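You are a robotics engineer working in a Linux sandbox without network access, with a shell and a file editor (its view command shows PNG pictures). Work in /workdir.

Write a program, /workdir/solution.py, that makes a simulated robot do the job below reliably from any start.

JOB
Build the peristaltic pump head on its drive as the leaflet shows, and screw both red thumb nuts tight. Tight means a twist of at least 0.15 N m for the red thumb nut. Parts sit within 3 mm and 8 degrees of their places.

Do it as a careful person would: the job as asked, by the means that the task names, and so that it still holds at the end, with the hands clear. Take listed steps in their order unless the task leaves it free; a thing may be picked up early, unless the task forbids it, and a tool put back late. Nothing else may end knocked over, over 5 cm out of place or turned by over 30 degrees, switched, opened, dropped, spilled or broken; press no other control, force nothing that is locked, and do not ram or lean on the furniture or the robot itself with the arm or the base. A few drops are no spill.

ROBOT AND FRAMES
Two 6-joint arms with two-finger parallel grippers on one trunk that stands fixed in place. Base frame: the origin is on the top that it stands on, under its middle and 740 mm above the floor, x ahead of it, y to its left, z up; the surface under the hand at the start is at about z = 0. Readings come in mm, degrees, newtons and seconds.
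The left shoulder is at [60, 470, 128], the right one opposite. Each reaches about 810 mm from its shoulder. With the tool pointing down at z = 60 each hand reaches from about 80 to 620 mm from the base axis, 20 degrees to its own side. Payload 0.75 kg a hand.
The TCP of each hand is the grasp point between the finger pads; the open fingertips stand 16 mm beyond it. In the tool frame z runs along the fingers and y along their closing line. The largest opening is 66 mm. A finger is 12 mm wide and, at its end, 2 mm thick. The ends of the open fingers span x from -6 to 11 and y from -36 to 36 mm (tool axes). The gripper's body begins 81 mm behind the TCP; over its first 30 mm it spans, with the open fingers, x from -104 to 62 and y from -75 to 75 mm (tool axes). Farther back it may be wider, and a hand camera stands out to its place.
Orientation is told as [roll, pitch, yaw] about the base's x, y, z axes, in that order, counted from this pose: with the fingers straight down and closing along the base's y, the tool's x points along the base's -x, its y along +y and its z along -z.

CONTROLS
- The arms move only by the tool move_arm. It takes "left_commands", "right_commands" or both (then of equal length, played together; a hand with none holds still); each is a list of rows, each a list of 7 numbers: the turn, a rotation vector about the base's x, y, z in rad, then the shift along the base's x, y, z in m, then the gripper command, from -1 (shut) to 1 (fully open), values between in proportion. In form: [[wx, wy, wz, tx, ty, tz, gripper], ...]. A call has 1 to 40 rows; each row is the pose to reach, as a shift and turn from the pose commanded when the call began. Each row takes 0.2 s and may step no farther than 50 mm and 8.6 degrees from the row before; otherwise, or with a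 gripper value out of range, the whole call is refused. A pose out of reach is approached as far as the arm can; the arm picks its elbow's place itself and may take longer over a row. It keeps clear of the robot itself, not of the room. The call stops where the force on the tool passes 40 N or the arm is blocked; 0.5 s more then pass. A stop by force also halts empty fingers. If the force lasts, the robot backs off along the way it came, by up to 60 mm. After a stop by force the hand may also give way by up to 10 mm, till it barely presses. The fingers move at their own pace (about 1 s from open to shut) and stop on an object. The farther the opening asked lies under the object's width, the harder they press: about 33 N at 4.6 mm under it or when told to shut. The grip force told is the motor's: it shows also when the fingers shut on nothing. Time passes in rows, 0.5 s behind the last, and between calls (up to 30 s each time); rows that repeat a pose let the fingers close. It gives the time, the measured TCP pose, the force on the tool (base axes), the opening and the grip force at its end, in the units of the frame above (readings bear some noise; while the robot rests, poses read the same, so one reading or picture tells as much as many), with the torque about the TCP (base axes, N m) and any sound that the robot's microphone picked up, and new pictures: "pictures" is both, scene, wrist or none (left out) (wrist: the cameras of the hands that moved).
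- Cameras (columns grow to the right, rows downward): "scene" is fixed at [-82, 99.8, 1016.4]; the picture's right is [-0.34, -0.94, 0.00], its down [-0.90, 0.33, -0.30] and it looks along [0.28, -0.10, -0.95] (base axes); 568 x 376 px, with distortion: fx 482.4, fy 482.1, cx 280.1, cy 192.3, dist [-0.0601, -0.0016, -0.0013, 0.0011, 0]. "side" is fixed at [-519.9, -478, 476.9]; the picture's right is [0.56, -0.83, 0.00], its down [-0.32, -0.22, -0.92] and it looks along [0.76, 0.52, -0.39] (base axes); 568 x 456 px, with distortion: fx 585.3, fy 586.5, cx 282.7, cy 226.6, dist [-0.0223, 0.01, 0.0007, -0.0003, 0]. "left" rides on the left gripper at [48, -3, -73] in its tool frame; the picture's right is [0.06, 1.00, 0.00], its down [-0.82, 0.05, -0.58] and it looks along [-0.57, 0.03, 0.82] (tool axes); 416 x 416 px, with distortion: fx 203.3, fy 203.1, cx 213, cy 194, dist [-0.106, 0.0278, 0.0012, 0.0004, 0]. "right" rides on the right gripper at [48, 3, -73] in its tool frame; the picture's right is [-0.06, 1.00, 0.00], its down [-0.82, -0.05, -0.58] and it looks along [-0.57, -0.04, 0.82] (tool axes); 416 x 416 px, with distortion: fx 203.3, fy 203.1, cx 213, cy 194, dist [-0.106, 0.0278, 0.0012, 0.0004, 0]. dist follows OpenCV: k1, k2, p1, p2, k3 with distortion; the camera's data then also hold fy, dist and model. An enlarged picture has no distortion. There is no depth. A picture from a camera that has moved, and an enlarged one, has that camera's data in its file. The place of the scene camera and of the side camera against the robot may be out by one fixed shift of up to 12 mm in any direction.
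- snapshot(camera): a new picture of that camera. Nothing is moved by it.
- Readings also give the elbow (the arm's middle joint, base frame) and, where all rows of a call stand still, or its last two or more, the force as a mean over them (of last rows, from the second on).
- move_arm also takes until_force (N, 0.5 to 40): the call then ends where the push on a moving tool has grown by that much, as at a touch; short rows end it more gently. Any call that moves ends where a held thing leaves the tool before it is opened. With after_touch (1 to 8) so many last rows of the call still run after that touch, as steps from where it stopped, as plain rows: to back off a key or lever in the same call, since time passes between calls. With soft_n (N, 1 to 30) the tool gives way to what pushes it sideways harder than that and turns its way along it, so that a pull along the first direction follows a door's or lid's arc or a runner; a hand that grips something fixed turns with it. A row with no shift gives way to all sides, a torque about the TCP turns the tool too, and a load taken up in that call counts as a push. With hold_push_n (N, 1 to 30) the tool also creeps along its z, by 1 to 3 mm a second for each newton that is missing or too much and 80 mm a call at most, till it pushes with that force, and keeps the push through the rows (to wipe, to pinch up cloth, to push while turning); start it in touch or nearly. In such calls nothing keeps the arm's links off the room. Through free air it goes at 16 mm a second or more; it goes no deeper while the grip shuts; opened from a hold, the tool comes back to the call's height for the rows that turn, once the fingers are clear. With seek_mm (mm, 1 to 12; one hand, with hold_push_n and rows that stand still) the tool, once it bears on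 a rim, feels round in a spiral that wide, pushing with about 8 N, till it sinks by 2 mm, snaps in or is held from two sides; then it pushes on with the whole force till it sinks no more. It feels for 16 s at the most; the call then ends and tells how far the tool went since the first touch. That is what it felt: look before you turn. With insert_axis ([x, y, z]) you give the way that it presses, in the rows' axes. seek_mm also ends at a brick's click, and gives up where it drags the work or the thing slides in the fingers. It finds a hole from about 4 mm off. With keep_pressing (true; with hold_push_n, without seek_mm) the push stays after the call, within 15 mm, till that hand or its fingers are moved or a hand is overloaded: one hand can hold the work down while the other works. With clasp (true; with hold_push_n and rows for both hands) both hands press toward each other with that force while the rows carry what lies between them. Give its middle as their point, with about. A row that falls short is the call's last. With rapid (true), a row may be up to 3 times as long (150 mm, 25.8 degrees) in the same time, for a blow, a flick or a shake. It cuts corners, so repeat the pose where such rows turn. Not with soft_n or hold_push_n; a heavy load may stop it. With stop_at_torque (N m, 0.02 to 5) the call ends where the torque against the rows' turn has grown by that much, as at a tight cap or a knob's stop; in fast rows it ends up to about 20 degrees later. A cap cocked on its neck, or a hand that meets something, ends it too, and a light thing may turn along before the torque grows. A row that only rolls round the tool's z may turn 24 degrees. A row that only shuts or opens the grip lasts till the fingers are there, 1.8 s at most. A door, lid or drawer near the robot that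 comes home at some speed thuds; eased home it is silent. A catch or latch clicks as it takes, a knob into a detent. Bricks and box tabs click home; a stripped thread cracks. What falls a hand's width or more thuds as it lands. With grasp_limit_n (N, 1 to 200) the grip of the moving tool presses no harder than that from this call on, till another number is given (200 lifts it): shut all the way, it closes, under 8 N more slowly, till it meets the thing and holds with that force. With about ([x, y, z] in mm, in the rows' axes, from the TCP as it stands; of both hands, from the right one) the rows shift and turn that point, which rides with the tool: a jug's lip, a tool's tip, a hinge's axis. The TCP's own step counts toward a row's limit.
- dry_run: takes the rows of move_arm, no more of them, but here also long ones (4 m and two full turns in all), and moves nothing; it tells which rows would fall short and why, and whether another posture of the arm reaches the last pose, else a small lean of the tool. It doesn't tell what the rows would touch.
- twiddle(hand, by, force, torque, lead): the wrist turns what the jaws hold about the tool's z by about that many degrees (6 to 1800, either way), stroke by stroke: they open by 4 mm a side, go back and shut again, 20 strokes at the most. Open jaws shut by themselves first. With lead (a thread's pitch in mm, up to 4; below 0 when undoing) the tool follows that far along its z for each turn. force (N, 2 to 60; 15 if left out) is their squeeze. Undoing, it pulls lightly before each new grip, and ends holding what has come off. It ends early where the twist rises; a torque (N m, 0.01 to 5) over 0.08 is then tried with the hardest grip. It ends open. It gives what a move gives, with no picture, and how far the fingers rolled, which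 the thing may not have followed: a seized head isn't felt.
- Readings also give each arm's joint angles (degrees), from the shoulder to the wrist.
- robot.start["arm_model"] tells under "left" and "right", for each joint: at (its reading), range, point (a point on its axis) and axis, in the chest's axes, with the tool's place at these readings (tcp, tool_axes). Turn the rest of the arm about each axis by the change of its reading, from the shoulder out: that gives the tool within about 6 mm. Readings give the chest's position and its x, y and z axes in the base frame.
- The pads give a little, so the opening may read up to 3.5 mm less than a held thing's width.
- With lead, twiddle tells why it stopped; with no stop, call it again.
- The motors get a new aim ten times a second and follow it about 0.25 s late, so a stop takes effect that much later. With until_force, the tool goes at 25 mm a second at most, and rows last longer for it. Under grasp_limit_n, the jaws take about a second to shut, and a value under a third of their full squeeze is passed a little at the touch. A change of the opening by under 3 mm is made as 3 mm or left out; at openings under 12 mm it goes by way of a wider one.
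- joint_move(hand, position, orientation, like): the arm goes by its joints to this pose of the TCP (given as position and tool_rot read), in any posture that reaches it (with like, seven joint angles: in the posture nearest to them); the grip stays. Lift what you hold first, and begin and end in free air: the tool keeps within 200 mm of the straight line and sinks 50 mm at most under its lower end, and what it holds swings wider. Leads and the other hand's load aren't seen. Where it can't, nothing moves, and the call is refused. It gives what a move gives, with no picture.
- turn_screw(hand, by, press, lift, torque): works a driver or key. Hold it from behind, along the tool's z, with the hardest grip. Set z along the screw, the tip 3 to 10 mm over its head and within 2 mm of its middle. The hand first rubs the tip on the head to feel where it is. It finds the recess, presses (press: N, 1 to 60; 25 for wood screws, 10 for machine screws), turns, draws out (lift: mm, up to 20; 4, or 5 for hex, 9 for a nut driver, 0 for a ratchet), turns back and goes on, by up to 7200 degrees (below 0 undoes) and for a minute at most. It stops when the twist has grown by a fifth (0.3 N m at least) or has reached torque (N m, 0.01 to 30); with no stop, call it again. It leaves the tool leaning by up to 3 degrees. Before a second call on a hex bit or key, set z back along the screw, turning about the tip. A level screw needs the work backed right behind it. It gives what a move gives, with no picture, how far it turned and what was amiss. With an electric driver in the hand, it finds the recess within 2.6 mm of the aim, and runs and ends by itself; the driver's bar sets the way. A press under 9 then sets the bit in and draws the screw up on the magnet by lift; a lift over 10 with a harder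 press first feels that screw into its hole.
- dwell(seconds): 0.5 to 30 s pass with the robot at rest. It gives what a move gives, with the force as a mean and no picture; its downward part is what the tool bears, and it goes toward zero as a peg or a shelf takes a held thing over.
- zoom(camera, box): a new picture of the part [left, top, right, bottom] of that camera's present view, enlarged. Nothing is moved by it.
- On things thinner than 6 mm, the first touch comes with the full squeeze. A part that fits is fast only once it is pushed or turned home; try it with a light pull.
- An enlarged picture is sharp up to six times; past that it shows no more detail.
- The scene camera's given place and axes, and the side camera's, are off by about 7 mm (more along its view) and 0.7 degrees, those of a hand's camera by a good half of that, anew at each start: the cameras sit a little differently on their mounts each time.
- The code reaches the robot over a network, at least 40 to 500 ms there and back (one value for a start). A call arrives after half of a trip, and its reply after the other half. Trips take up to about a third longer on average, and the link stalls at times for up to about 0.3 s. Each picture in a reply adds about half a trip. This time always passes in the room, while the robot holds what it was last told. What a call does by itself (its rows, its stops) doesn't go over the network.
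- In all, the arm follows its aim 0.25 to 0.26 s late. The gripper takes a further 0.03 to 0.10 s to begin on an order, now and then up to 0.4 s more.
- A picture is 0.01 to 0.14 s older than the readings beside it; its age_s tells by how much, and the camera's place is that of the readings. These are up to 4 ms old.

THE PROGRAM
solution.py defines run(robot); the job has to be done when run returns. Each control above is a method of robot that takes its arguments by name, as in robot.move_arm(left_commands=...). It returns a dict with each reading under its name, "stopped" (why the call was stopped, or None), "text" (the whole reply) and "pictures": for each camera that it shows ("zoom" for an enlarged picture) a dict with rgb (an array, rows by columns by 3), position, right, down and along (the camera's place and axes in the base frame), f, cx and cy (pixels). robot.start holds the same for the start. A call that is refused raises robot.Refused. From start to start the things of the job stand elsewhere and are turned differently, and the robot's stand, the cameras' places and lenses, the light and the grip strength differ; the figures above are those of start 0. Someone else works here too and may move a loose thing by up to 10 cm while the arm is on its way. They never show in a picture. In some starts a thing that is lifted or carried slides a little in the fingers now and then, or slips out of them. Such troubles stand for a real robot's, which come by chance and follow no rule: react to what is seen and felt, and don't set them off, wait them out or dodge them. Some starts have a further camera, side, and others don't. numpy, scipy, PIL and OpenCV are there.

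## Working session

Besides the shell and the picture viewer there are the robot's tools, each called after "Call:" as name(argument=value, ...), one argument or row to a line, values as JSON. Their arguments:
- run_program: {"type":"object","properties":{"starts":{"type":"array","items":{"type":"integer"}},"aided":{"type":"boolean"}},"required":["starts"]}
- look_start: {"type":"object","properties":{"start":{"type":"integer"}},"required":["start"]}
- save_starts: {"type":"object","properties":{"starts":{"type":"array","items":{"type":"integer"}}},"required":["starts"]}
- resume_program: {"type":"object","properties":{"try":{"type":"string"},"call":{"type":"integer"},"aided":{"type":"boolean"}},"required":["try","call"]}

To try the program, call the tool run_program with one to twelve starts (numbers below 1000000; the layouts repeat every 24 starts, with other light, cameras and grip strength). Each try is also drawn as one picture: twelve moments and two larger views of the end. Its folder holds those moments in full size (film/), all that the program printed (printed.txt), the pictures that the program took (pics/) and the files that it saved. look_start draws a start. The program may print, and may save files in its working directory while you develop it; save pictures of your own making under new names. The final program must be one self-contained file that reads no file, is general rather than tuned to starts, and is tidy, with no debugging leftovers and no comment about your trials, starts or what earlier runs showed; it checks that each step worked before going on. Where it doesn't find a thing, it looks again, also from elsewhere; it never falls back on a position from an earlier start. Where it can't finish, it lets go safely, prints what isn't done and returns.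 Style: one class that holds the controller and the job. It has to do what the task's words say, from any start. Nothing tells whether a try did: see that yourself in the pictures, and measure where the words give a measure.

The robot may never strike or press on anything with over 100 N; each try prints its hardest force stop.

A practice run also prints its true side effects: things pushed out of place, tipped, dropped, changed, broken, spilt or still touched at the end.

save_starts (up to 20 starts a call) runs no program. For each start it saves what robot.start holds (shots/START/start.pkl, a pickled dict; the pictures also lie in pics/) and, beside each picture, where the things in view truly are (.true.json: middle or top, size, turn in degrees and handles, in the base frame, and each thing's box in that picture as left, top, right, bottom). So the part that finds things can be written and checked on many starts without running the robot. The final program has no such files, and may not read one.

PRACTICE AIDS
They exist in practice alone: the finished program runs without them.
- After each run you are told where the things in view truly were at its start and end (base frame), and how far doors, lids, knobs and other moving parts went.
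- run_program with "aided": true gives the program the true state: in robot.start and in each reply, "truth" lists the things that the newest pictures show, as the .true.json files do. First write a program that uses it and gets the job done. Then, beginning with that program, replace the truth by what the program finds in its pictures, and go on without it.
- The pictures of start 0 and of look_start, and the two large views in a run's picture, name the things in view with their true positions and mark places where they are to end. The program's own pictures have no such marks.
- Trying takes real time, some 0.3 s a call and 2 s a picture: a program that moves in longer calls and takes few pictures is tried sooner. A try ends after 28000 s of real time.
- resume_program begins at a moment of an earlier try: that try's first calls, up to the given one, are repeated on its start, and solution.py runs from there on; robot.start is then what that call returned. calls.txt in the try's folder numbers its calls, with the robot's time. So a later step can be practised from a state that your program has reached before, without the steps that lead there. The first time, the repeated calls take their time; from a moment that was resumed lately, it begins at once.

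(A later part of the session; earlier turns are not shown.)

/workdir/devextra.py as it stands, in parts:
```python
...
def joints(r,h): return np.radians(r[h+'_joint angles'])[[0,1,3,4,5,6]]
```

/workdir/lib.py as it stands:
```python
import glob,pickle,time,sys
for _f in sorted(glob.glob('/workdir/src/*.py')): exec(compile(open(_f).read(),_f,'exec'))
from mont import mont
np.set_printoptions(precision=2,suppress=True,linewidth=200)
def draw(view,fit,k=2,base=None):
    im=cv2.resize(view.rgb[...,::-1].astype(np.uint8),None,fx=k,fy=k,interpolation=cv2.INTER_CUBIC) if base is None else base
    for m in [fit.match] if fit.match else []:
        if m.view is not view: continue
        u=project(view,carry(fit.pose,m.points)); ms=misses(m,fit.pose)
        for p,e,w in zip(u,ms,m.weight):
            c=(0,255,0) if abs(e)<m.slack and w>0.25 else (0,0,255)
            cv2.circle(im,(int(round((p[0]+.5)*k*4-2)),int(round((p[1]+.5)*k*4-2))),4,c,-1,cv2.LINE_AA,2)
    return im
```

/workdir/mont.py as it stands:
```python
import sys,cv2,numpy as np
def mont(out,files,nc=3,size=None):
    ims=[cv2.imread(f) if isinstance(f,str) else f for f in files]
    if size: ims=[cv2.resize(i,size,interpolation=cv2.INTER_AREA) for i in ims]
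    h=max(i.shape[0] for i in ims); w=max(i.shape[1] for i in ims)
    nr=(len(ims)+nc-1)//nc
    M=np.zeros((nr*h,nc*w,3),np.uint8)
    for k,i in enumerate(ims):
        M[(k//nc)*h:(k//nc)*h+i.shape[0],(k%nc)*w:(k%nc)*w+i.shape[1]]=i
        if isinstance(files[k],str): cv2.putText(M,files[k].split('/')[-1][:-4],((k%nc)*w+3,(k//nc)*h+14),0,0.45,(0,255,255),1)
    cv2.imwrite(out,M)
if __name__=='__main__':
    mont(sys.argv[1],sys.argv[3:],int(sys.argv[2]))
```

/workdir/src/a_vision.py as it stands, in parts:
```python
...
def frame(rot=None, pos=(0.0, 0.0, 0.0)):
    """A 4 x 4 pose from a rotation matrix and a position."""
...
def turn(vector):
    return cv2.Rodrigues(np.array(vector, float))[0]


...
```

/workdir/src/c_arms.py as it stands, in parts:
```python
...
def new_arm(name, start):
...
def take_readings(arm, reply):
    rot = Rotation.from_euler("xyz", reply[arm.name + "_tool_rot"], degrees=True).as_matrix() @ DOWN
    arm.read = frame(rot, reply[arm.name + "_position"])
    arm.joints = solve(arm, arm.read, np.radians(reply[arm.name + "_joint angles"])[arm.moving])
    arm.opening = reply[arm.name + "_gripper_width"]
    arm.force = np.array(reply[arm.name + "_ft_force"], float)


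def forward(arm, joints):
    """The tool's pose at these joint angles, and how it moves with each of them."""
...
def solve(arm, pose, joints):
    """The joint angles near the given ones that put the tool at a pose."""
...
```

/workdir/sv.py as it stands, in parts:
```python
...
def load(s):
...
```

```bash
cd /workdir && grep -v '^ *[0-9]* *<go_over\|>travel\|>park' runs/008_start1/trace.txt | cut -c1-200 | head -190
```

```text
  0 >build
  0  >survey
  1     mv 7 went [-144.  -123.6   61.5] off [ 3.1  2.5  3.5  0.6  0.6 -0.2] F [2.5 3.2 3.4] w 66.0  
  2     mv 9 went [-135.7  250.7   66.4] off [ 1.9 -1.4  6.6 -0.6  0.6  0.1] F [ 2.8 -4.2  3.1] w 66.0  
  2   >go_over R [130 -280.0] 300 90.0
  3     mv 7 went [-76.3  72.8  -2.6] off [-3.5 -5.   0.6  0.2 -0.  -0.3] F [-0.4 -2.8 -2.6] w 66.0  
  3   >place_camera R
  4    fit fingers 0.97/89 at [-1.9 -1.9 -4.2] yaw -0.3 tilt 0.5 d [-0.9 -0.9  1.8  0.3  0.4 -0.3] err [0.07 0.09 0.21 0.22 0.29 0.18] 0.0s
  4   <place_camera True
  5   >go_over R [170 -70.0] 300 90.0
  6     mv 7 went [ 44.8 216.9  -3.8] off [ 1.3  1.9 -3.2 -0.2 -0.1  0.6] F [-1.3 -8.4 -5.6] w 66.0  
  7   >sight_drive R .
  7    fit drive* 0.62/452 at [252.2 -17.5  -0.5] yaw 25.1 tilt 0.4 d [ 1.9  3.6 -0.5 -0.2  0.4 25.1] err [0.39 0.53 0.71 0.37 0.31 0.23] 0.8s
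  8    fit drive 0.72/518 at [252.1 -16.8  -1.2] yaw 25.1 tilt 0.1 d [-0.   0.7 -0.7  0.2 -0.4  0.1] err [0.14 0.17 0.24 0.11 0.11 0.07] 0.1s
  8   <sight_drive .
  8   cal [251.4 -17. ] 25.2 [ 0. -0. -0.  0. -0.  0.]
  8   >go_over R [245.4  -4.3  60.4] 215 10.0
  9     mv 12 went [ 71.7  63.8 -83.2] off [-2.9 -0.5 -0.2 -0.8 -0.3  0.6] F [-3.7 -8.7 -4.9] w 66.0  
 10   fit drive 0.73/500 at [251.2 -16.6  -0.6] yaw 25.2 tilt 0.3 d [-0.2  0.4 -0.6  0.1 -0.2  0. ] err [0.15 0.14 0.16 0.12 0.13 0.07] 0.1s
 10   cal [250.6 -17.8] 25.6 [-0.1 -0.1  0.1 -0.1  0.1 -0. ] [ 0.1  0.1 -0.1  0.  -0.1  0. ]
 10   >go_over R [244.5  -5.2  60.4] 190 150.0
 11     mv 20 went [  3.5   1.7 -23.5] off [ 1.3  1.1  1.8 -1.   1.1 -0.8] F [-1.9 -3.3 -0.4] w 66.0  
 12   fit drive 0.78/521 at [251.2 -16.5  -0. ] yaw 25.6 tilt 0.4 d [ 0.6  1.3 -0.   0.4 -0.  -0. ] err [0.13 0.12 0.15 0.1  0.11 0.07] 0.1s
 12   cal [251.8 -18.2] 25.9 [-0.2 -0.2  0.2 -0.1  0.  -0. ] [-0.1 -0.4 -0.1 -0.1 -0.2  0. ] [ 0.3  0.8 -0.1  0.3 -0.1 -0. ]
 12   >go_over L [130 280.0] 300 -90.0
 13       mv 16 went [ -43.6 -351.6  109.2] off [ 2.9  3.7  1.  -1.   0.   0.7] F [3.2 3.3 3. ] w 66.0  
 14     mv 7 went [-71.4 -76.3  -5.2] off [-1.5  3.8  0.8 -0.3  0.5  0.2] F [-1.   4.5 -2.7] w 66.0  
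 14   >place_camera L
 15    fit fingers 0.98/85 at [ 3.8 -3.2 -2.3] yaw 0.4 tilt 0.4 d [ 0.8 -0.2 -2.3  0.3  0.2  0.4] err [0.07 0.1  0.2  0.25 0.33 0.17] 0.0s
 15   <place_camera True
 16   >go_over L [170 70.0] 300 -90.0
 17     mv 7 went [  42.5 -216.2   -2.7] off [ 1.  -2.4 -1.9  0.   0.3 -0.4] F [-1.7  9.4 -6.2] w 66.0  
 18   >sight_drive L .
 18    fit drive* 0.64/362 at [264.2 -32.4  10.1] yaw 26.8 tilt 2.6 d [ 1.2  0.5 10.1 -1.6 -2.  26.8] err [0.59 0.54 0.81 0.36 0.47 0.28] 0.8s
 19    fit drive 0.82/466 at [265.6 -34.    7.4] yaw 27.0 tilt 2.7 d [ 1.4 -1.6 -2.7 -0.1 -0.1  0.2] err [0.17 0.18 0.25 0.1  0.13 0.08] 0.1s
 19   <sight_drive .
 19   cal [250.3 -20.8] 26.1 [-0.1 -0.4 -0.1 -0.1 -0.2  0. ] [ 0.3  0.8 -0.1  0.3 -0.1 -0. ] [-0.  -0.   0.   0.1 -0.   0. ]
 19   >go_over L [244.1  -8.2  60.4] 215 -10.0
 20     mv 13 went [ 71.7 -74.1 -83. ] off [-1.5 -0.7 -1.4  1.3 -0.3 -0.4] F [-4.5 12.2 -4.7] w 66.0  
 21   fit drive 0.68/457 at [248.9 -21.6  -1.3] yaw 26.1 tilt 0.7 d [-1.4 -0.9 -1.3 -0.5 -0.5 -0. ] err [0.15 0.15 0.18 0.13 0.12 0.08] 0.1s
 21   cal [251.5 -18.9] 25.7 [ 0.3  0.8 -0.1  0.3 -0.1 -0. ] [-0.   0.1  0.2  0.3  0.2  0. ] [ 0.  -0.1 -0.2 -0.3 -0.2 -0. ]
 21   >go_over L [245.4  -6.3  60.4] 190 -150.0
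 22     mv 21 went [  2.5  -8.9 -24.2] off [2.3 0.5 0.7 1.1 1.1 0.4] F [ 1.8 -4.8  3.7] w 66.0  
 23   fit drive 0.70/476 at [252.3 -18.7  -0.3] yaw 25.7 tilt 0.4 d [ 0.8  0.3 -0.3 -0.2 -0.4 -0. ] err [0.13 0.13 0.15 0.1  0.11 0.07] 0.1s
 23   cal [251.1 -18.5] 25.8 [-0.1  0.2  0.3  0.4  0.3  0. ] [-0.3 -0.3 -0.1 -0.2 -0.1 -0. ] [ 0.4  0.1 -0.2 -0.1 -0.3 -0. ]
 23   >map_table [4]
 23    fit mast 1.00/58 at [ 0.3 -3.3 -0. ] yaw -0.0 tilt 0.0 d [ 0.3 -3.3 -0.   0.  -0.  -0. ] err [0.68 1.   0.5  0.1  0.1  0.1 ] 0.0s
 23    fit mast 0.82/67 at [ 0.5 -3.5  0.1] yaw -0.0 tilt 0.0 d [ 0.2 -0.2  0.1  0.  -0.  -0. ] err [0.61 0.47 0.5  0.1  0.1  0.1 ] 0.0s
 23    fit mast 0.90/78 at [-2.2  2.3  0. ] yaw -0.0 tilt 0.0 d [-2.7  5.8 -0.  -0.  -0.  -0. ] err [0.69 0.9  0.5  0.1  0.1  0.1 ] 0.0s
 23    fit mast 0.95/73 at [-0.5 -0.   0.1] yaw -0.0 tilt 0.0 d [ 1.8 -2.3  0.1 -0.  -0.  -0. ] err [0.61 0.54 0.5  0.1  0.1  0.1 ] 0.0s
 23    >take_stock [4]
 23     fit rotor* 0.87/468 at [ 214.1 -366.1   -3.2] yaw -33.4 tilt 0.7 d [  4.3  -0.1  -3.2   0.2  -0.7 -33.4] err [0.48 0.26 1.67 0.56 0.64 0.59] 0.3s
 23     fit plate* 0.83/247 at [ 214.2 -366.1   -5. ] yaw -33.5 tilt 1.1 d [  4.5  -0.1 -17.    0.3  -1.  -33.5] err [0.58 0.29 2.17 1.39 1.37 1.14] 0.2s
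 23     fit rotor* 0.65/348 at [ 201.  -267.8   14.7] yaw -0.2 tilt 4.6 d [-0.7  0.5 14.7  2.9 -3.5 -0.2] err [0.48 0.41 1.85 0.77 0.79 0.83] 0.4s
 23     fit plate* 1.00/297 at [ 200.7 -267.9   14.7] yaw 0.2 tilt 1.6 d [-0.9  0.3  2.7  1.2 -1.1  0.2] err [0.57 0.48 2.23 1.36 1.37 1.01] 0.2s
 23     fit nut* 1.00/100 at [178.8 175.2  -4.3] yaw 0.0 tilt 0.8 d [-0.3 -0.2 -4.3  0.8  0.   0. ] err [ 0.4   0.72  3.66  1.46  1.44 10.  ] 0.1s
 23     fit nut* 1.00/100 at [ 22.7 207.9  -3.4] yaw 0.0 tilt 0.1 d [-1.5 -1.6 -3.4 -0.1 -0.   0. ] err [ 1.18  1.38  3.69  1.48  1.48 10.  ] 0.0s
 23     fit nut* 0.91/100 at [ 20.3 216.    9.2] yaw -4.9 tilt 98.7 d [-4.6 -1.5 -0.8  1.7 31.7 27. ] err [1.28 1.4  3.72 6.2  9.21 4.91] 0.3s
 23     fit roller* 0.93/114 at [  87.5 -323.5   -3. ] yaw 0.0 tilt 1.8 d [-0.3  0.1 -3.   0.8  1.6  0. ] err [0.53 0.43 3.74 1.28 1.29 9.94] 0.0s
 23     fit roller* 0.79/89 at [ 115.2 -175.4   -2.4] yaw -0.0 tilt 0.4 d [ 0.4  0.7 -2.4 -0.2  0.4 -0. ] err [ 0.72  0.77  3.74  1.42  1.4  10.  ] 0.1s
 23     fit roller* 0.80/101 at [91.4 40.5 -0.3] yaw -0.0 tilt 0.5 d [ 1.4  1.1 -0.3 -0.2  0.4 -0. ] err [ 1.07  1.01  3.74  1.45  1.45 10.  ] 0.1s
 23     fit roller* 0.85/108 at [ 284.2 -145.7   -4.3] yaw 0.0 tilt 0.9 d [ 0.7  0.2 -4.3  0.2 -0.9  0. ] err [1.3  0.57 3.67 1.4  1.4  9.99] 0.0s
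 23     fit roller* 0.32/31 at [ -77.1 -386.    -0.8] yaw -0.0 tilt 0.7 d [ 2.9  3.8 -0.8  0.7  0.1 -0. ] err [ 2.3   0.66  3.74  1.4   1.49 10.  ] 0.0s
 23     fit roller* 0.82/55 at [ -75.2 -397.5    7.6] yaw 2.1 tilt 82.1 d [   5.9  -16.9   -0.  -154.4  -41.5  -38.3] err [2.32 0.83 3.73 7.07 8.99 4.66] 0.3s
 23  >fit_part rotor drive[251.1 -18.5   0. ] [[0 0 69.2]]
 23   >take R rotor[ 214.1 -366.1   -3.2] grip(21.0, 0)/45
 24       mv 16 went [-45.6 361.9 111.4] off [ 1.8 -4.   2.3  1.  -0.1 -0.6] F [ 2.4 -2.   2.5] w 66.0  
 25     mv 9 went [  13.6   -9.2 -226.7] off [-1.2 -1.6  3.8  0.3 -0.9  0. ] F [-0.7  1.   3.1] w 33.0  
 25    >examine R rotor[ 214.1 -366.1   -3.2]
 26     fit rotor* 0.87/455 at [ 211.5 -366.    -0.1] yaw -34.3 tilt 0.1 d [-2.5  0.1  3.1  0.1 -0.1 -0.9] err [0.07 0.05 0.14 0.12 0.13 0.12] 0.6s
 26    <examine True
 26    >settle R [ 213.4 -365.7   50.9] 1.0
 27     mv 3 went [  0.6   1.3 -23.4] off [ 1.1 -0.3  0.4 -0.5 -0.1 -0.3] F [ 0.5 -0.9  4.7] w 33.0  
 28     mv 1 went [-2.7 -0.2 -2.4] off [-1.6 -0.5 -2.  -0.1  0.4  0.2] F [1.3 2.6 0.9] w 33.0  
 29     mv 1 went [ 0.3 -0.6 -0. ] off [-1.3 -1.1 -2.  -0.1  0.4  0.1] F [-0.1  0.3 -0.9] w 33.0  
 30     mv 1 went [0.1 0.4 0.3] off [-1.2 -0.7 -1.7 -0.3  0.2 -0. ] F [-0.7 -1.4 -2.5] w 33.0  
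 31     mv 1 went [0.8 0.3 0.6] off [-0.4 -0.4 -1.1 -0.1  0.3 -0. ] F [-0.2  1.5 -3.3] w 33.0  
 31    <settle True
 32    mv 4 went [  4.6   2.9 -12.4] off [ 4.2  2.5  6.6  0.7 -0.9 -0. ] F [-0.5  1.   3.9] w 33.0 {'until_force': 20} 
 32    >settle R [ 213.5 -365.7   28.9] 1.0
 33     mv 1 went [ 0.5  0.2 -0.8] off [ 4.7  2.7  7.8  0.8 -1.5 -0.4] F [-1.1  0.1  5.1] w 33.0  stopped in row 2 (right hand): the force on the tool passed its limit at 45 N (the readings are from a
 34     mv 1 went [-2.9 -0.8 -2.3] off [ 1.8  1.9  5.5  0.5 -0.3  0.1] F [0.  0.6 2.7] w 33.0  
 35     mv 1 went [-2.4 -1.8 -5.3] off [-0.6  0.1  0.2  0.1  0.1  0.2] F [0.8 1.3 2.6] w 33.0  
 35    <settle True
 36    mv 1 went [ 0.8 -0.6 -0.5] off [ 0.8 -0.6 -0.5 -0.3 -0.3 -0.2] F [-0.1  0.  10.1] w 19.8  
 37    mv 4 went [-4.8 -2.8 23.4] off [-4.6 -3.2 -6.9 -0.9  1.3 -0. ] F [ 0.9  0.4 -5.4] w 19.8  
 37   <take True
 37   >mount R . drive[251.1 -18.5   0. ]
 38     mv 16 went [ 47.3 355.2 108. ] off [ 4.4  2.8  1.6  1.1  0.4 -0.2] F [0.9 1.  2.1] w 19.8  
 38    >check_load R
 39     fit rotor 0.94/322 at [ 1.6 -0.1 28.5] yaw -105.3 tilt 179.7 d [-0.6 -0.1 -0.2  0.3  0.1 -2.7] err [0.05 0.04 0.09 0.11 0.1  0.13] 0.1s
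 39    >check_base R drive[251.1 -18.5   0. ]
 40     fit drive 0.95/269 at [251.7 -19.   -0.2] yaw 25.8 tilt 0.3 d [ 0.6 -0.5 -0.2  0.1 -0.3 -0. ] err [0.16 0.19 0.16 0.18 0.16 0.07] 0.1s
 40    <check_base [251.7 -19.   -0.2]
 40    >settle R [251.8 -17.8 147.1] 0.5 [ 1.6 -0.1 28.5]
 41     mv 2 went [ -3.9  -4.  -17.8] off [ 0.5  0.1 -4.8 -0.6  0.4  0.3] F [1.8 4.7 2.5] w 19.8  
 42     mv 1 went [-1.1  0.1 -1.7] off [-0.6  0.2 -6.5 -0.7  0.2 -0.1] F [1.7 4.6 0.2] w 19.8  
 43     mv 1 went [-0.1 -0.1  0.2] off [-0.7  0.1 -6.3 -0.7  0.2  0.2] F [ 1.8  3.5 -1.8] w 19.8  
 44     mv 1 went [-0.3 -0.1  3.6] off [-1.   0.  -2.7 -0.3  0.1  0.2] F [ 0.9  3.5 -3.5] w 19.8  
 45     mv 1 went [ 0.6 -0.4  2.6] off [-0.4 -0.4 -0.1 -0.1  0.   0.1] F [ 0.7  4.  -3.2] w 19.8  
 46     mv 1 went [0.5 0.7 1.6] off [ 0.1  0.3  1.5  0.2 -0.1  0. ] F [-0.3 -1.  -3.8] w 19.8  
 47     mv 1 went [ 0.6 -0.1  0.4] off [ 0.7  0.2  1.9  0.2 -0.1 -0.1] F [ 1.7  5.3 -0.3] w 19.8  
 47    <settle False
 47    >lower R [251.8 -17.8 123.6]
 48     mv 9 went [ -0.1  -0.8 -21. ] off [ 0.7 -0.6  4.4  0.6 -0.3 -0.1] F [2.3 7.8 1.2] w 19.8 {'until_force': 15} 
 49     mv 2 went [-0.5 -0.1 -1. ] off [ 0.2 -0.7  3.4  0.7 -0.2 -0.1] F [2.5 4.7 1.9] w 19.8 {'until_force': 15} 
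 50     mv 2 went [-0.7 -1.5  0.3] off [-0.5 -2.2  3.7  0.3 -0.  -0.1] F [-0.6 -3.5 -2.2] w 19.8 {'until_force': 15} 
 50    <lower 3.7
 50    >settle R [251.8 -17.8 123.6] 0.7 [ 1.6 -0.1 28.5]
 51     mv 1 went [ 0.3  1.2 -0.2] off [-0.2 -1.   3.5  0.2  0.  -0.1] F [-2.8 -7.6 -1.8] w 19.8  
 52     mv 1 went [ 0.3  0.4 -2.8] off [ 0.1 -0.6  0.7  0.   0.1  0.1] F [-2.9 -7.9 -1.9] w 19.8  
 52    <settle True
 52    >lower R [251.8 -17.8  96.6]
 53     mv 10 went [-0.   2.  -5.5] off [ 0.1  1.5 22.2  0.2 -0.1  0.2] F [-2.5 -5.4 -2.6] w 19.8 {'until_force': 15} stopped in row 6 (right hand): the force on the tool changed by as much as was ask
 54     mv 8 went [-0.3 -0.7  1.9] off [-0.2  0.8 24.1  0.2 -0.1  0.2] F [-2.7 -8.2 -2.5] w 19.8 {'until_force': 15} stopped in row 6 (right hand): the force on the tool changed by as much as was aske
 54    <lower 24.1
 54   <mount [[251.4 -19.1  69. ] 23.1]
 54   >let_go R
 55    mv 1 went [-0.1 -0.6  0.1] off [-0.1 -0.6  0.1 -0.2  0.1  0. ] F [-0.3  1.1  0.6] w 30.7  
 56    mv 5 went [ 0.4  1.1 40.9] off [ 0.4  1.1 -4.1 -0.5  0.2  0.1] F [-1.9 -4.7 -3.2] w 30.7  
 57   fit rotor 0.86/436 at [250.7 -19.2  69. ] yaw 25.8 tilt 0.1 d [-0.7 -0.1  0.  -0.   0.2 -0. ] err [0.05 0.06 0.15 0.11 0.11 0.1 ] 0.2s
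 57  <fit_part rotor[250.7 -19.2  69. ]
 57  >fit_part roller rotor[250.7 -19.2  69. ] [4]
 57   >take R roller[  87.5 -323.5   -3. ] grip(16.0, 0)/120
 58     mv 18 went [-162.5 -303.3  -87.4] off [ 1.3  2.3 11.2  0.5  0.7 -0.5] F [ 2.   5.5 -0.5] w 27.7  
 58    >examine R roller[  87.5 -323.5   -3. ]
 59     fit roller* 1.00/125 at [  87.8 -324.1   -0.2] yaw 0.0 tilt 0.3 d [ 0.3 -0.6  2.7  0.2 -0.2  0. ] err [0.1  0.14 0.43 0.3  0.28 7.99] 0.1s
 59    <examine True
 59    >settle R [  86.4 -322.    42.8] 1.0
 60     mv 4 went [ -3.4  -2.4 -27.8] off [-0.4 -0.2  3.7  0.9  0.3  0.3] F [ 0.6 -0.4  4.4] w 27.7  
 61     mv 1 went [-0.  -0.1 -0.1] off [-0.4 -0.3  3.6  0.9  0.3  0.4] F [ 1.2 -0.2  2.1] w 27.7  
 62     mv 1 went [ 0.3 -0.3 -0.6] off [-0.1 -0.6  3.   0.8  0.1  0.3] F [1.6 0.2 2.7] w 27.7  
 63     mv 1 went [-0.2 -0.3 -0.5] off [-0.3 -0.9  2.5  0.6  0.   0.4] F [ 0.7 -1.1  2.7] w 27.7  
 64     mv 1 went [-0.2 -0.6 -3.4] off [-0.5 -1.5 -0.9 -0.4  0.1 -0.1] F [ 1.6 -1.5  2.8] w 27.7  
 65     mv 1 went [ 0.1  0.1 -0.1] off [-0.4 -1.4 -1.  -0.4  0.1  0. ] F [-0.9 -0.1  0.1] w 27.7  
 66     mv 1 went [0.3 1.  0.1] off [-0.1 -0.4 -0.9 -0.1 -0.1  0. ] F [-0.2 -0.4 -2.5] w 27.7  
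 66    <settle False
 67    mv 4 went [  0.7   4.2 -15.2] off [ 0.5  3.8  3.9  0.8 -0.2  0. ] F [0.4 0.1 3.9] w 27.7 {'until_force': 20} 
 67    >settle R [  86.5 -322.    20.8] 1.0
 68     mv 1 went [-0.6 -2.6 -3.9] off [-0.1  1.2  2.   0.6 -0.2  0. ] F [0.7 0.5 2.5] w 27.7  
 69     mv 1 went [ 0.1 -0.8 -1.3] off [-0.   0.4  0.7  0.3  0.   0.1] F [-1.7 -0.6  2. ] w 27.7  
 69    <settle True
 70    mv 1 went [ 0.1 -0.1 -0. ] off [ 0.1 -0.1 -0.  -0.   0.  -0. ] F [-1.1 -1.   4.5] w 14.9  
 71    mv 3 went [-0.4 -3.8 24.2] off [-0.3 -3.6 -5.1 -1.2  0.2 -0.3] F [ 1.1  0.4 -5.2] w 14.9  
 71   <take True
 71   >mount R . rotor[250.7 -19.2  69. ]
 73     mv 32 went [185.1 320.9  93. ] off [-0.6  4.3  1.8 -0.9 -1.2 -0. ] F [0.5 1.5 2.4] w 14.9  
 73    >check_load R
 74     fit roller 0.98/81 at [ 3.8  0.  21.2] yaw 162.9 tilt 179.8 d [ 1.   0.  -0.5  0.2 -0.1 -0. ] err [0.22 0.13 0.4  0.45 0.42 3.  ] 0.0s
 74    >check_base R rotor[250.7 -19.2  69. ]
 75     fit rotor 0.87/374 at [250.6 -19.3  69.3] yaw 25.7 tilt 0.1 d [-0.1 -0.1  0.3 -0.1  0.1 -0. ] err [0.04 0.04 0.11 0.1  0.1  0.08] 0.2s
 75    <check_base [250.6 -19.3  69.3]
 75    >settle R [272.9  -8.6 125.5] 0.5 [ 3.8  0.  21.2]
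 76     mv 2 went [  1.1  -4.  -19.8] off [-0.5  0.  -6.7 -0.8  0.3 -0.1] F [2.  4.8 1.7] w 14.9  
 77     mv 1 went [ 0.9 -0.2 -0.6] off [ 0.4 -0.2 -7.3 -0.8  0.3 -0.1] F [3.1 7.1 1. ] w 14.9  
 78     mv 1 went [-0.1 -0.2  0.2] off [ 0.3 -0.4 -7.1 -0.7  0.6  0.4] F [ 3.2  6.3 -0.6] w 14.9  
 79     mv 1 went [ 0.7 -0.3  4.5] off [ 1.  -0.7 -2.7 -0.4  0.1  0. ] F [ 1.7  1.6 -3.7] w 14.5  
 80     mv 1 went [-0.3  1.   5.3] off [ 0.7  0.3  2.6  0.3 -0.2  0. ] F [ 3.2  7.3 -0.3] w 14.5  
 81     mv 1 went [-0.8  0.4  0.1] off [-0.1  0.7  2.7  0.4 -0.3 -0.4] F [5.  8.6 1.2] w 14.5  
 82     mv 1 went [-0.2 -0.1  0.1] off [-0.3  0.6  2.8  0.4 -0.3 -0.2] F [3.5 6.7 0.7] w 14.5  
 82    <settle False
 82    >lower R [272.9  -8.6  95.5]
 83     mv 11 went [ -0.3  -1.3 -23.8] off [-0.6 -0.6  9.   0.9 -0.3  0.2] F [ 0.4 -0.1 -0.3] w 14.5 {'until_force': 15} 
 84     mv 4 went [ 0.2 -0.3 -4.6] off [-0.4 -0.9  4.4  0.3  0.  -0.1] F [-3.2 -7.4 -1.3] w 14.5 {'until_force': 15} 
 85     mv 2 went [ 0.9  0.8 -3.2] off [ 0.5 -0.1  1.3  0.3 -0.1 -0.1] F [-3.1 -6.   1.5] w 14.5 {'until_force': 15} 
 85    <lower 1.3
 85   <mount [[269.5 -10.2  75.3] 0.3]
 85   >let_go R
 86    mv 1 went [-0. -0. -0.] off [-0.  -0.  -0.   0.   0.   0.1] F [1.3 2.7 0.3] w 25.7  
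 87    mv 5 went [-0.6  0.2 33.7] off [ -0.6   0.2 -11.3  -1.1   0.6  -0. ] F [-2.6 -4.  -3. ] w 25.7  
 88   fit roller 1.00/87 at [270.   -9.9  75.3] yaw -94.3 tilt 0.1 d [ 0.5  0.4 -0.  -0.  -0.   0. ] err [0.23 0.12 0.45 0.39 0.5  3.  ] 0.1s
 88  <fit_part roller[270.   -9.9  75.3]
 88  >fit_part roller rotor[250.7 -19.2  69. ] [[0.0 21.0 6.0] [-21.0 0.0 6.0] [0.0 -21.0 6.0]]
 88   >take R roller[ 115.2 -175.4   -2.4] grip(16.0, 0)/30
 89     mv 14 went [-153.6 -163.7  -51.4] off [ 1.5  1.7 15.5  1.4 -0.8 -0.2] F [0.4 1.2 3.1] w 28.7  
 89    >examine R roller[ 115.2 -175.4   -2.4]
 90     fit roller* 1.00/125 at [ 114.4 -175.     0.1] yaw 0.0 tilt 0.1 d [-0.8  0.3  2.5 -0.  -0.1  0. ] err [0.13 0.09 0.48 0.27 0.29 8.  ] 0.1s
 90    <examine True
 90    >settle R [ 116.5 -173.8   43.1] 1.0
 91     mv 4 went [ -1.4  -2.1 -35.4] off [ 1.3 -0.5  0.6  0.3  0.2  0.1] F [0.7 1.3 2.9] w 28.7  
 92     mv 1 went [-2.4 -0.5 -2.1] off [-1.  -1.  -1.5 -0.1 -0.1  0.1] F [ 0.2 -1.5 -0.1] w 28.7  
 93     mv 1 went [-0.  -1.1  0. ] off [-1.  -2.1 -1.5 -0.5  0.   0.1] F [-1.9 -5.   0.7] w 28.7  
 94     mv 1 went [0.5 1.7 0.8] off [-0.5 -0.4 -0.7 -0.3 -0.1  0.2] F [-1.7 -4.7 -0.5] w 28.7  
 94    <settle True
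 95    mv 4 went [  1.    3.8 -15.3] off [0.5 3.4 4.  0.5 0.  0.2] F [-0.4  2.2  2.8] w 28.7 {'until_force': 20} 
 95    >settle R [ 116.5 -173.8   21.1] 1.0
 96     mv 1 went [-0.5 -3.1 -5.9] off [-0.1  0.3  0.1  0.4  0.1 -0. ] F [0.1 1.2 3. ] w 28.7  
 96    <settle True
 97    mv 1 went [-0.1 -0.2 -0.3] off [-0.1 -0.2 -0.3 -0.   0.1  0. ] F [ 0.9 -0.3  6.9] w 14.9  
 98    mv 4 went [-0.7 -5.9 18.4] off [ -0.9  -5.8 -11.8  -2.    0.4  -0. ] F [ 0.4 -0.9 -4.7] w 14.9  
```

```bash
cd /workdir && export OMP_NUM_THREADS=1 && cat plot.py && cat > fr.py <<'EOF'
from lib import *
def series(run,hand):
    L=pickle.load(open(f'runs/{run}/log.pkl','rb')); st=L[0]['r']; a=new_arm(hand,st); cmd=a.read.copy(); qc=a.joints.copy(); out=[]
    for e in L[1:]:
        if e['call']!='move_arm' or 'r' not in e: continue
        r=e['r']; q0=a.joints.copy(); take_readings(a,r); rows=e['k'].get(hand+'_commands'); QC=[qc]
        if rows:
            for w in rows:
                c=frame(turn(w[:3])@cmd[:3,:3],cmd[:3,3]+1000*np.array(w[3:6])); QC.append(solve(a,c,QC[-1]))
            cmd=c; qc=QC[-1]
        J=forward(a,a.joints)[1]; tau=J[:3].T@a.force/1000+J[3:].T@np.array(r[hand+'_moment'])
        out.append(SimpleNamespace(n=e.get('n'),t=r['t'],q=a.joints.copy(),dq=a.joints-q0,qc=qc.copy(),QC=np.array(QC),tau=tau,rows=rows,stopped=r['stopped'],k=e['k'],read=a.read,cmd=cmd,text=r['text']))
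    return a,out
if __name__=='__main__':
    a,S=series(sys.argv[1],sys.argv[2])
    for s in S[:70]:
        if s.rows: print(f'{s.n:3d} {len(s.rows):2d} dq',np.array2string(np.degrees(s.dq),formatter={'float':'{:6.2f}'.format}),'e',np.array2string(np.degrees(s.qc-s.q),formatter={'float':'{:5.2f}'.format}),'tau',np.array2string(s.tau,formatter={'float':'{:5.2f}'.format}),'STOP' if s.stopped else '')
    print([s.text for s in S if s.stopped][0])
EOF
python3 fr.py 008_start1 right
```

```text
import cv2,numpy as np
COL=[(200,60,0),(0,0,220),(0,150,0),(160,0,160),(0,140,200),(80,80,80),(200,200,0)]
def plot(series,title='',size=(400,260),xs=None,dots=True):
    W,H=size; im=np.full((H,W,3),255,np.uint8)
    ys=np.concatenate([np.ravel(s) for s in series]); lo,hi=np.nanmin(ys),np.nanmax(ys); hi+=1e-6
    X=[np.arange(len(s)) if xs is None else np.array(xs[i]) for i,s in enumerate(series)]; x0,x1=min(x.min() for x in X),max(x.max() for x in X)+1e-9
    fy=lambda y:int(H-12-(y-lo)/(hi-lo)*(H-34)); fx=lambda x:int(40+(x-x0)/(x1-x0)*(W-50))
    st=10**np.floor(np.log10((hi-lo)/2)); st*= 1 if (hi-lo)/st<8 else 2 if (hi-lo)/st<14 else 5
    for y in np.arange(np.ceil(lo/st)*st,hi,st):
        cv2.line(im,(40,fy(y)),(W,fy(y)),(225,225,225)); cv2.putText(im,'%g'%round(y,4),(0,fy(y)+4),0,.35,(0,0,0))
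    for i,(s,x) in enumerate(zip(series,X)):
        P=np.array([(fx(a),fy(b)) for a,b in zip(x,s)]); cv2.polylines(im,[P],False,COL[i%7],1,cv2.LINE_AA)
        if dots:
            for p in P: cv2.circle(im,tuple(int(v) for v in p),2,COL[i%7],-1)
    cv2.putText(im,title+' x %.3g..%.3g'%(x0,x1),(45,12),0,.42,(0,0,0)); return im
  1  9 dq [ -2.25 -34.00  20.24   0.95  13.32 -46.68] e [ 0.96 -0.98  1.31 -0.93 -0.45  0.49] tau [ 0.10 -0.10 -1.59  0.13 -0.96  0.08] 
  3  9 dq [ 32.99   2.38  -1.05  -0.87  -1.63 -12.27] e [ 1.00  0.26  0.58 -0.95 -0.94  0.16] tau [-0.13  0.19  1.24 -0.11  0.72  0.02] 
  6  9 dq [  4.42  43.33 -45.70  -0.23   2.73   3.45] e [ 0.48 -0.06  0.21 -0.81 -0.36  0.23] tau [-0.36  0.76  2.35 -0.15  1.53 -0.05] 
  9 14 dq [ -5.81  17.43 -11.28  -0.45  -5.68  74.12] e [-0.24  0.75 -1.20  0.16  0.53  0.40] tau [ 0.15  1.58  2.67  0.08  1.82 -0.02] 
 11 22 dq [ -0.75   0.34   3.98   1.10  -3.66 -138.75] e [ 0.24 -1.25  2.55 -0.84 -2.64 -0.02] tau [ 0.22 -0.01  0.75  0.11  0.78  0.05] 
 13 18 dq [-28.22 -62.91  54.09  -1.36   7.96  75.36] e [ 0.38 -0.95  1.24 -0.77 -0.47  0.68] tau [ 0.09  0.08 -1.54  0.10 -1.06  0.01] 
 25 11 dq [ -5.25   5.02  41.37   0.02 -48.66  29.26] e [ 0.35  1.93  0.25 -0.61 -1.10  1.03] tau [ 0.21 -0.41 -0.65  0.24  0.15  0.02] 
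 27  4 dq [ -0.06   4.91   1.71   0.23  -5.07   1.17] e [ 0.11  1.89  0.37 -0.04 -1.37  0.14] tau [-0.15 -0.71 -0.93 -0.26  0.19 -0.04] 
 28  2 dq [ -0.25  -0.00   0.57   0.78  -0.42  -1.21] e [ 0.15  1.67  0.08 -0.25 -1.20  0.45] tau [ 0.27 -0.23 -1.04  0.16 -0.37 -0.01] 
 29  2 dq [ -0.20  -0.02   0.02   0.00   0.00  -0.10] e [ 0.38  1.43 -0.21 -0.44 -1.00  0.87] tau [ 0.07  0.15  0.17 -0.01 -0.03 -0.01] 
 30  2 dq [  0.42   0.04  -0.10  -0.39   0.09   0.76] e [ 0.19  1.16 -0.41 -0.25 -0.91  0.53] tau [-0.16  0.40  0.95 -0.08  0.10  0.02] 
 31  2 dq [ -0.26   0.02  -0.16   0.23   0.06  -0.39] e [ 0.26  0.88 -0.44 -0.29 -0.88  0.59] tau [ 0.25  0.51  0.48  0.19 -0.19 -0.00] 
 32  4 dq [ -0.09   2.26   1.23   0.02  -4.92  -0.10] e [ 0.40  1.91  0.33 -0.39 -1.54  0.80] tau [ 0.21 -0.64 -0.84  0.16  0.08 -0.00] 
 33  2 dq [  0.24  -0.14   0.33  -0.36  -0.74   0.88] e [ 0.29  3.56  0.96 -0.09 -2.12  0.10] tau [ 0.12 -1.04 -0.99 -0.03  0.01  0.01] STOP
 34  2 dq [ -0.15   0.64   0.03   0.57   0.47  -1.02] e [ 0.35  4.67  1.52 -0.38 -3.24  0.42] tau [ 0.11 -0.41 -0.62  0.02  0.06 -0.02] 
 35  2 dq [  0.03   0.79   0.69  -0.09  -0.90  -0.01] e [ 0.35  4.98  1.39 -0.58 -3.44  0.77] tau [ 0.10 -0.48 -0.99  0.14 -0.13  0.02] 
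 36  2 dq [  0.09   0.12   0.03  -0.49  -0.21   0.63] e [ 0.26  4.86  1.36 -0.09 -3.23  0.15] tau [ 0.04 -1.70 -2.00  0.06  0.20 -0.03] 
 37  4 dq [ -0.06  -4.11  -2.48   0.29   8.25  -0.27] e [ 0.27  2.91  1.08 -0.03 -2.63  0.06] tau [ 0.01  0.78  0.78 -0.07 -0.35 -0.04] 
 38 18 dq [ 32.32  49.95 -85.14   0.65  32.88 -27.75] e [ 1.15  0.43  2.25 -1.46 -0.66  0.79] tau [-0.21 -0.85 -0.74 -0.09 -0.10 -0.01] 
 41  3 dq [  0.45   0.02   3.36  -0.56  -2.11   2.77] e [ 1.24 -0.07  2.19 -1.51 -0.74  1.23] tau [ 0.13 -1.01 -1.71  0.02 -0.84 -0.04] 
 42  2 dq [  0.24  -0.05   0.40  -0.30  -0.36   0.67] e [ 1.13 -0.76  2.07 -1.40 -0.64  0.97] tau [ 0.09  0.05 -1.06  0.09 -0.88  0.02] 
 43  2 dq [  0.01  -0.03   0.02  -0.00   0.01  -0.29] e [ 1.01 -1.44  1.95 -1.29 -0.58  0.99] tau [-0.15  0.89 -0.39 -0.01 -0.83  0.00] 
 44  2 dq [ -0.01  -0.43   0.02   0.10   0.01  -0.02] e [ 0.90 -1.66  1.78 -1.28 -0.52  1.03] tau [ 0.23  1.62  0.10  0.12 -0.87  0.03] 
 45  2 dq [ -0.08  -0.23  -0.11   0.00   0.15   0.02] e [ 0.87 -1.65  1.73 -1.26 -0.61  1.04] tau [ 0.43  1.62  0.06  0.12 -0.81  0.02] 
 46  2 dq [ -0.02  -0.07  -0.19   0.00  -0.04  -0.02] e [ 0.86 -1.56  1.87 -1.25 -0.66  1.09] tau [-0.02  1.78  1.30 -0.07  0.14 -0.04] 
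 47  2 dq [ -0.07   0.03  -0.12  -0.00   0.09   0.03] e [ 0.92 -1.50  2.13 -1.22 -0.80  1.10] tau [ 0.25  0.44 -0.94  0.04 -0.92 -0.00] 
 48  9 dq [ -0.04  -0.09   4.18  -0.00  -4.59   0.08] e [ 1.01 -0.76  1.77 -1.21 -0.50  1.14] tau [ 0.47 -0.49 -2.18  0.17 -1.50 -0.01] 
 49  2 dq [  0.01  -0.03   0.25   0.10  -0.21  -0.01] e [ 1.09 -0.04  1.23 -1.28 -0.02  1.08] tau [-0.21 -0.76 -1.66 -0.16 -0.88 -0.02] 
 50  2 dq [  0.01  -0.07   0.05  -0.00   0.42   0.01] e [ 1.16  0.76  0.64 -1.35  0.05  1.01] tau [-0.37  1.08  1.49 -0.20  0.69 -0.03] 
 51  2 dq [  0.02   0.35  -0.53  -0.00   0.29   0.02] e [ 1.20  1.22  0.54 -1.43 -0.14  0.93] tau [-0.21  0.96  2.53 -0.08  1.67  0.02] 
 52  2 dq [ -0.01   0.34  -0.02   0.00  -0.12  -0.21] e [ 1.26  1.34  0.47 -1.51 -0.22  1.07] tau [-0.23  1.17  2.78 -0.10  1.87  0.02] 
 53 10 dq [  0.13   0.42   0.36  -0.10  -0.98   0.05] e [ 1.18  2.25  3.28 -1.52 -3.75  1.30] tau [ 0.13  1.19  2.08 -0.00  1.04 -0.03] STOP
 54  8 dq [  0.00  -0.23   0.01  -0.00   0.22  -0.00] e [ 1.10  3.61  5.73 -1.52 -7.39  1.49] tau [-0.36  1.14  2.68 -0.13  1.55  0.01] STOP
 55  2 dq [ -0.02   0.02  -0.05  -0.00   0.23  -0.02] e [ 1.12  3.59  5.78 -1.52 -7.62  1.51] tau [ 0.34 -0.18 -0.28  0.17 -0.06  0.01] 
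 56  7 dq [  0.02  -0.09  -7.70  -0.00   8.29  -0.11] e [ 1.12  1.33  8.62 -1.47 -8.70  1.39] tau [-0.03  1.28  1.85 -0.02  0.87 -0.01] 
 58 20 dq [  8.25 -61.40  88.06   3.03 -27.42 -44.30] e [ 5.94 11.90  8.63 -3.29 -20.29  7.15] tau [-0.13 -0.41 -2.01 -0.15 -1.34 -0.02] 
 60  5 dq [  4.08   3.28   4.27  -2.64  -7.95   4.52] e [ 6.54 18.10  6.72 -6.05 -23.09 11.56] tau [-0.12 -0.48 -0.82 -0.07  0.21  0.02] 
 61  2 dq [ -0.01  -0.01   0.03   0.00  -0.02  -0.11] e [ 6.87 19.99  6.26 -6.82 -23.55 12.99] tau [-0.21 -0.15 -0.36 -0.12  0.15  0.02] 
 62  2 dq [  0.14   0.13   0.06  -0.26  -0.10   0.39] e [ 7.02 21.71  5.72 -7.29 -23.84 13.98] tau [-0.25 -0.31 -0.72 -0.22  0.03  0.02] 
 63  2 dq [  0.23   0.14   0.03  -0.16  -0.02   0.22] e [ 6.94 23.16  5.19 -7.44 -24.08 14.53] tau [-0.17 -0.25 -0.23 -0.07  0.26  0.04] 
 64  2 dq [  0.10   1.36  -0.04  -0.06  -0.32   0.64] e [ 6.77 23.14  4.74 -7.47 -23.97 14.34] tau [-0.29 -0.15 -0.05 -0.28  0.41  0.01] 
 65  2 dq [ -0.03   0.05  -0.01  -0.00  -0.04  -0.13] e [ 6.81 22.81  4.68 -7.72 -23.94 14.63] tau [ 0.15  0.21  0.27  0.11  0.25 -0.02] 
 66  2 dq [  0.18   0.01  -0.03  -0.21  -0.25   0.30] e [ 6.66 22.48  4.64 -7.74 -23.67 14.57] tau [ 0.02  0.46  0.81  0.05  0.13 -0.00] 
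 67  4 dq [  0.00   3.39   1.56  -0.08  -5.87   0.10] e [ 6.48 25.45  3.66 -9.89 -24.81 16.82] tau [-0.07 -0.51 -0.83 -0.02  0.07  0.01] 
 68  2 dq [  0.04   0.33   0.78   0.01  -0.97   0.04] e [ 6.29 27.09  3.19 -10.08 -25.34 16.93] tau [-0.12 -0.27 -0.62 -0.03  0.05  0.03] 
 69  2 dq [ -0.33   0.45   0.02   0.26  -0.07  -0.61] e [ 6.36 27.50  2.97 -9.95 -25.34 16.93] tau [ 0.29 -0.17 -0.04  0.17  0.21 -0.05] 
 70  2 dq [ -0.04  -0.02   0.01   0.00   0.01  -0.04] e [ 6.40 27.52  2.96 -9.95 -25.34 16.98] tau [ 0.12 -0.52 -0.47  0.14  0.27  0.02] 
 71  3 dq [  0.02  -4.63  -2.97  -0.04   9.10   0.41] e [ 6.52 22.43  5.01 -6.65 -23.66 13.19] tau [-0.15  0.60  0.91 -0.13 -0.26 -0.00] 
 72 24 dq [-11.99  50.51 -87.00  -1.71  34.47  61.82] e [-0.71  4.18  8.33  2.07 -7.71  0.83] tau [-0.10  0.62  2.38  0.07  1.61  0.02] 
 73 10 dq [ -1.52  11.08  -8.20   0.32  -1.87  18.34] e [-1.25  4.58  7.69  3.81 -8.18 -1.00] tau [ 0.06 -1.07 -0.90 -0.06 -0.16  0.02] 
 76  3 dq [ -0.92   0.08   3.63   1.58  -3.11  -0.89] e [-1.32  4.53  6.64  3.87 -7.79 -1.68] tau [ 0.08 -0.81 -1.58 -0.05 -0.92  0.02] 
 77  2 dq [ -0.10   0.06   0.01  -0.00  -0.07  -0.10] e [-1.30  3.46  7.06  3.96 -7.96 -1.77] tau [ 0.07 -0.46 -1.94 -0.02 -1.40  0.01] 
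 78  2 dq [ -0.11  -0.04   0.03   0.28   0.04  -0.63] e [-1.18  2.43  7.45  3.77 -8.18 -1.23] tau [-0.13  0.21 -1.47 -0.12 -1.43  0.00] 
 79  2 dq [  0.01  -0.47  -0.06  -0.24   0.08   0.43] e [-1.07  1.86  7.89  3.84 -8.52 -1.09] tau [-0.42  1.77  0.51 -0.13 -0.53 -0.02] 
 80  2 dq [  0.08  -0.57  -0.04  -0.00  -0.17   0.08] e [-1.03  2.01  8.14  3.90 -8.56 -1.05] tau [ 0.13  0.28 -1.55  0.00 -1.45 -0.05] 
 81  2 dq [  0.13  -0.06   0.08  -0.07  -0.10   0.53] e [-1.11  2.35  8.09  4.01 -8.42 -1.51] tau [-0.44 -0.48 -2.44 -0.16 -1.83 -0.04] 
 82  2 dq [  0.01  -0.04   0.06   0.00  -0.01  -0.19] e [-1.20  2.76  7.94  4.09 -8.21 -1.79] tau [-0.24 -0.45 -1.99 -0.09 -1.59  0.05] 
 83 11 dq [ -0.12  -0.06   4.68   0.20  -5.18  -0.54] e [-1.19  5.21  5.60  4.07 -7.29 -1.85] tau [-0.23  0.00 -0.08 -0.11 -0.16  0.02] 
 84  4 dq [ -0.06   0.68  -0.29   0.08   0.32   0.23] e [-1.12  6.05  4.99  3.88 -7.27 -1.75] tau [-0.10  0.78  2.28 -0.00  1.49  0.00] 
 85  2 dq [  0.00   0.36  -0.00  -0.14  -0.37   0.03] e [-1.04  6.42  4.56  3.84 -6.93 -1.70] tau [ 0.14 -0.65  1.15  0.11  1.24  0.01] 
 86  2 dq [ -0.00  -0.00   0.00   0.00  -0.00  -0.10] e [-1.04  6.42  4.56  3.84 -6.93 -1.60] tau [ 0.02 -0.15 -0.75  0.00 -0.50 -0.04] 
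 87  7 dq [  0.04   0.04  -6.55   0.11   7.73   0.03] e [-1.07  3.37  7.53  3.63 -8.08 -1.19] tau [ 0.36  1.35  1.75  0.14  0.76 -0.01] 
 89 16 dq [ 13.57 -36.00  63.10  -0.29 -29.00   9.79] e [-1.92 11.98  5.10  6.23 -13.21 -5.86] tau [-0.08 -0.85 -1.10  0.00 -0.11  0.03] 
 91  5 dq [ -0.03   4.22   3.05   0.35  -6.37  -0.41] e [-1.50 14.05  2.82  6.69 -12.66 -6.23] tau [-0.15 -0.84 -1.07 -0.06 -0.12  0.02] 
t: 71.5
left_position: [207.6, 353.8, 303.2]
left_tool_rot: [3.2, -1.5, -44.5]
left_ft_force: [0.2, 0.4, -0.6]
left_moment: [-0.01, -0.02, 0.02]
left_gripper_width: 66.0
left_grip_force: 0.1
left_joint angles: [41.6, -31.3, 0.0, 104.4, -3.3, 105.3, -3.8]
left_elbow: [-18.8, 540.1, 415.2]
right_position: [221.0, -361.4, 36.6]
right_tool_rot: [0.6, -2.0, 9.5]
right_ft_force: [-1.1, 0.1, 5.1]
right_moment: [-0.08, -0.21, -0.02]
right_gripper_width: 33.0
right_grip_force: 0.4
right_joint angles: [34.3, -18.9, 0.0, 149.4, -0.4, 47.5, 25.0]
right_elbow: [25.8, -493.1, 431.1]
right joints allow a turn about the tool's z of: [150.0, -200.0]
chest position: [0.1, 0.0, 128.0]
chest axes: [[1.0, 0.0, 0.0001], [0.0, 1.0, -0.0001], [-0.0001, 0.0001, 1.0]]
stops so far: 1, the hardest at 45 N
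stopped in row 2 (right hand): the force on the tool passed its limit at 45 N (the readings are from after the stop); the commanded pose is now the measured one
```

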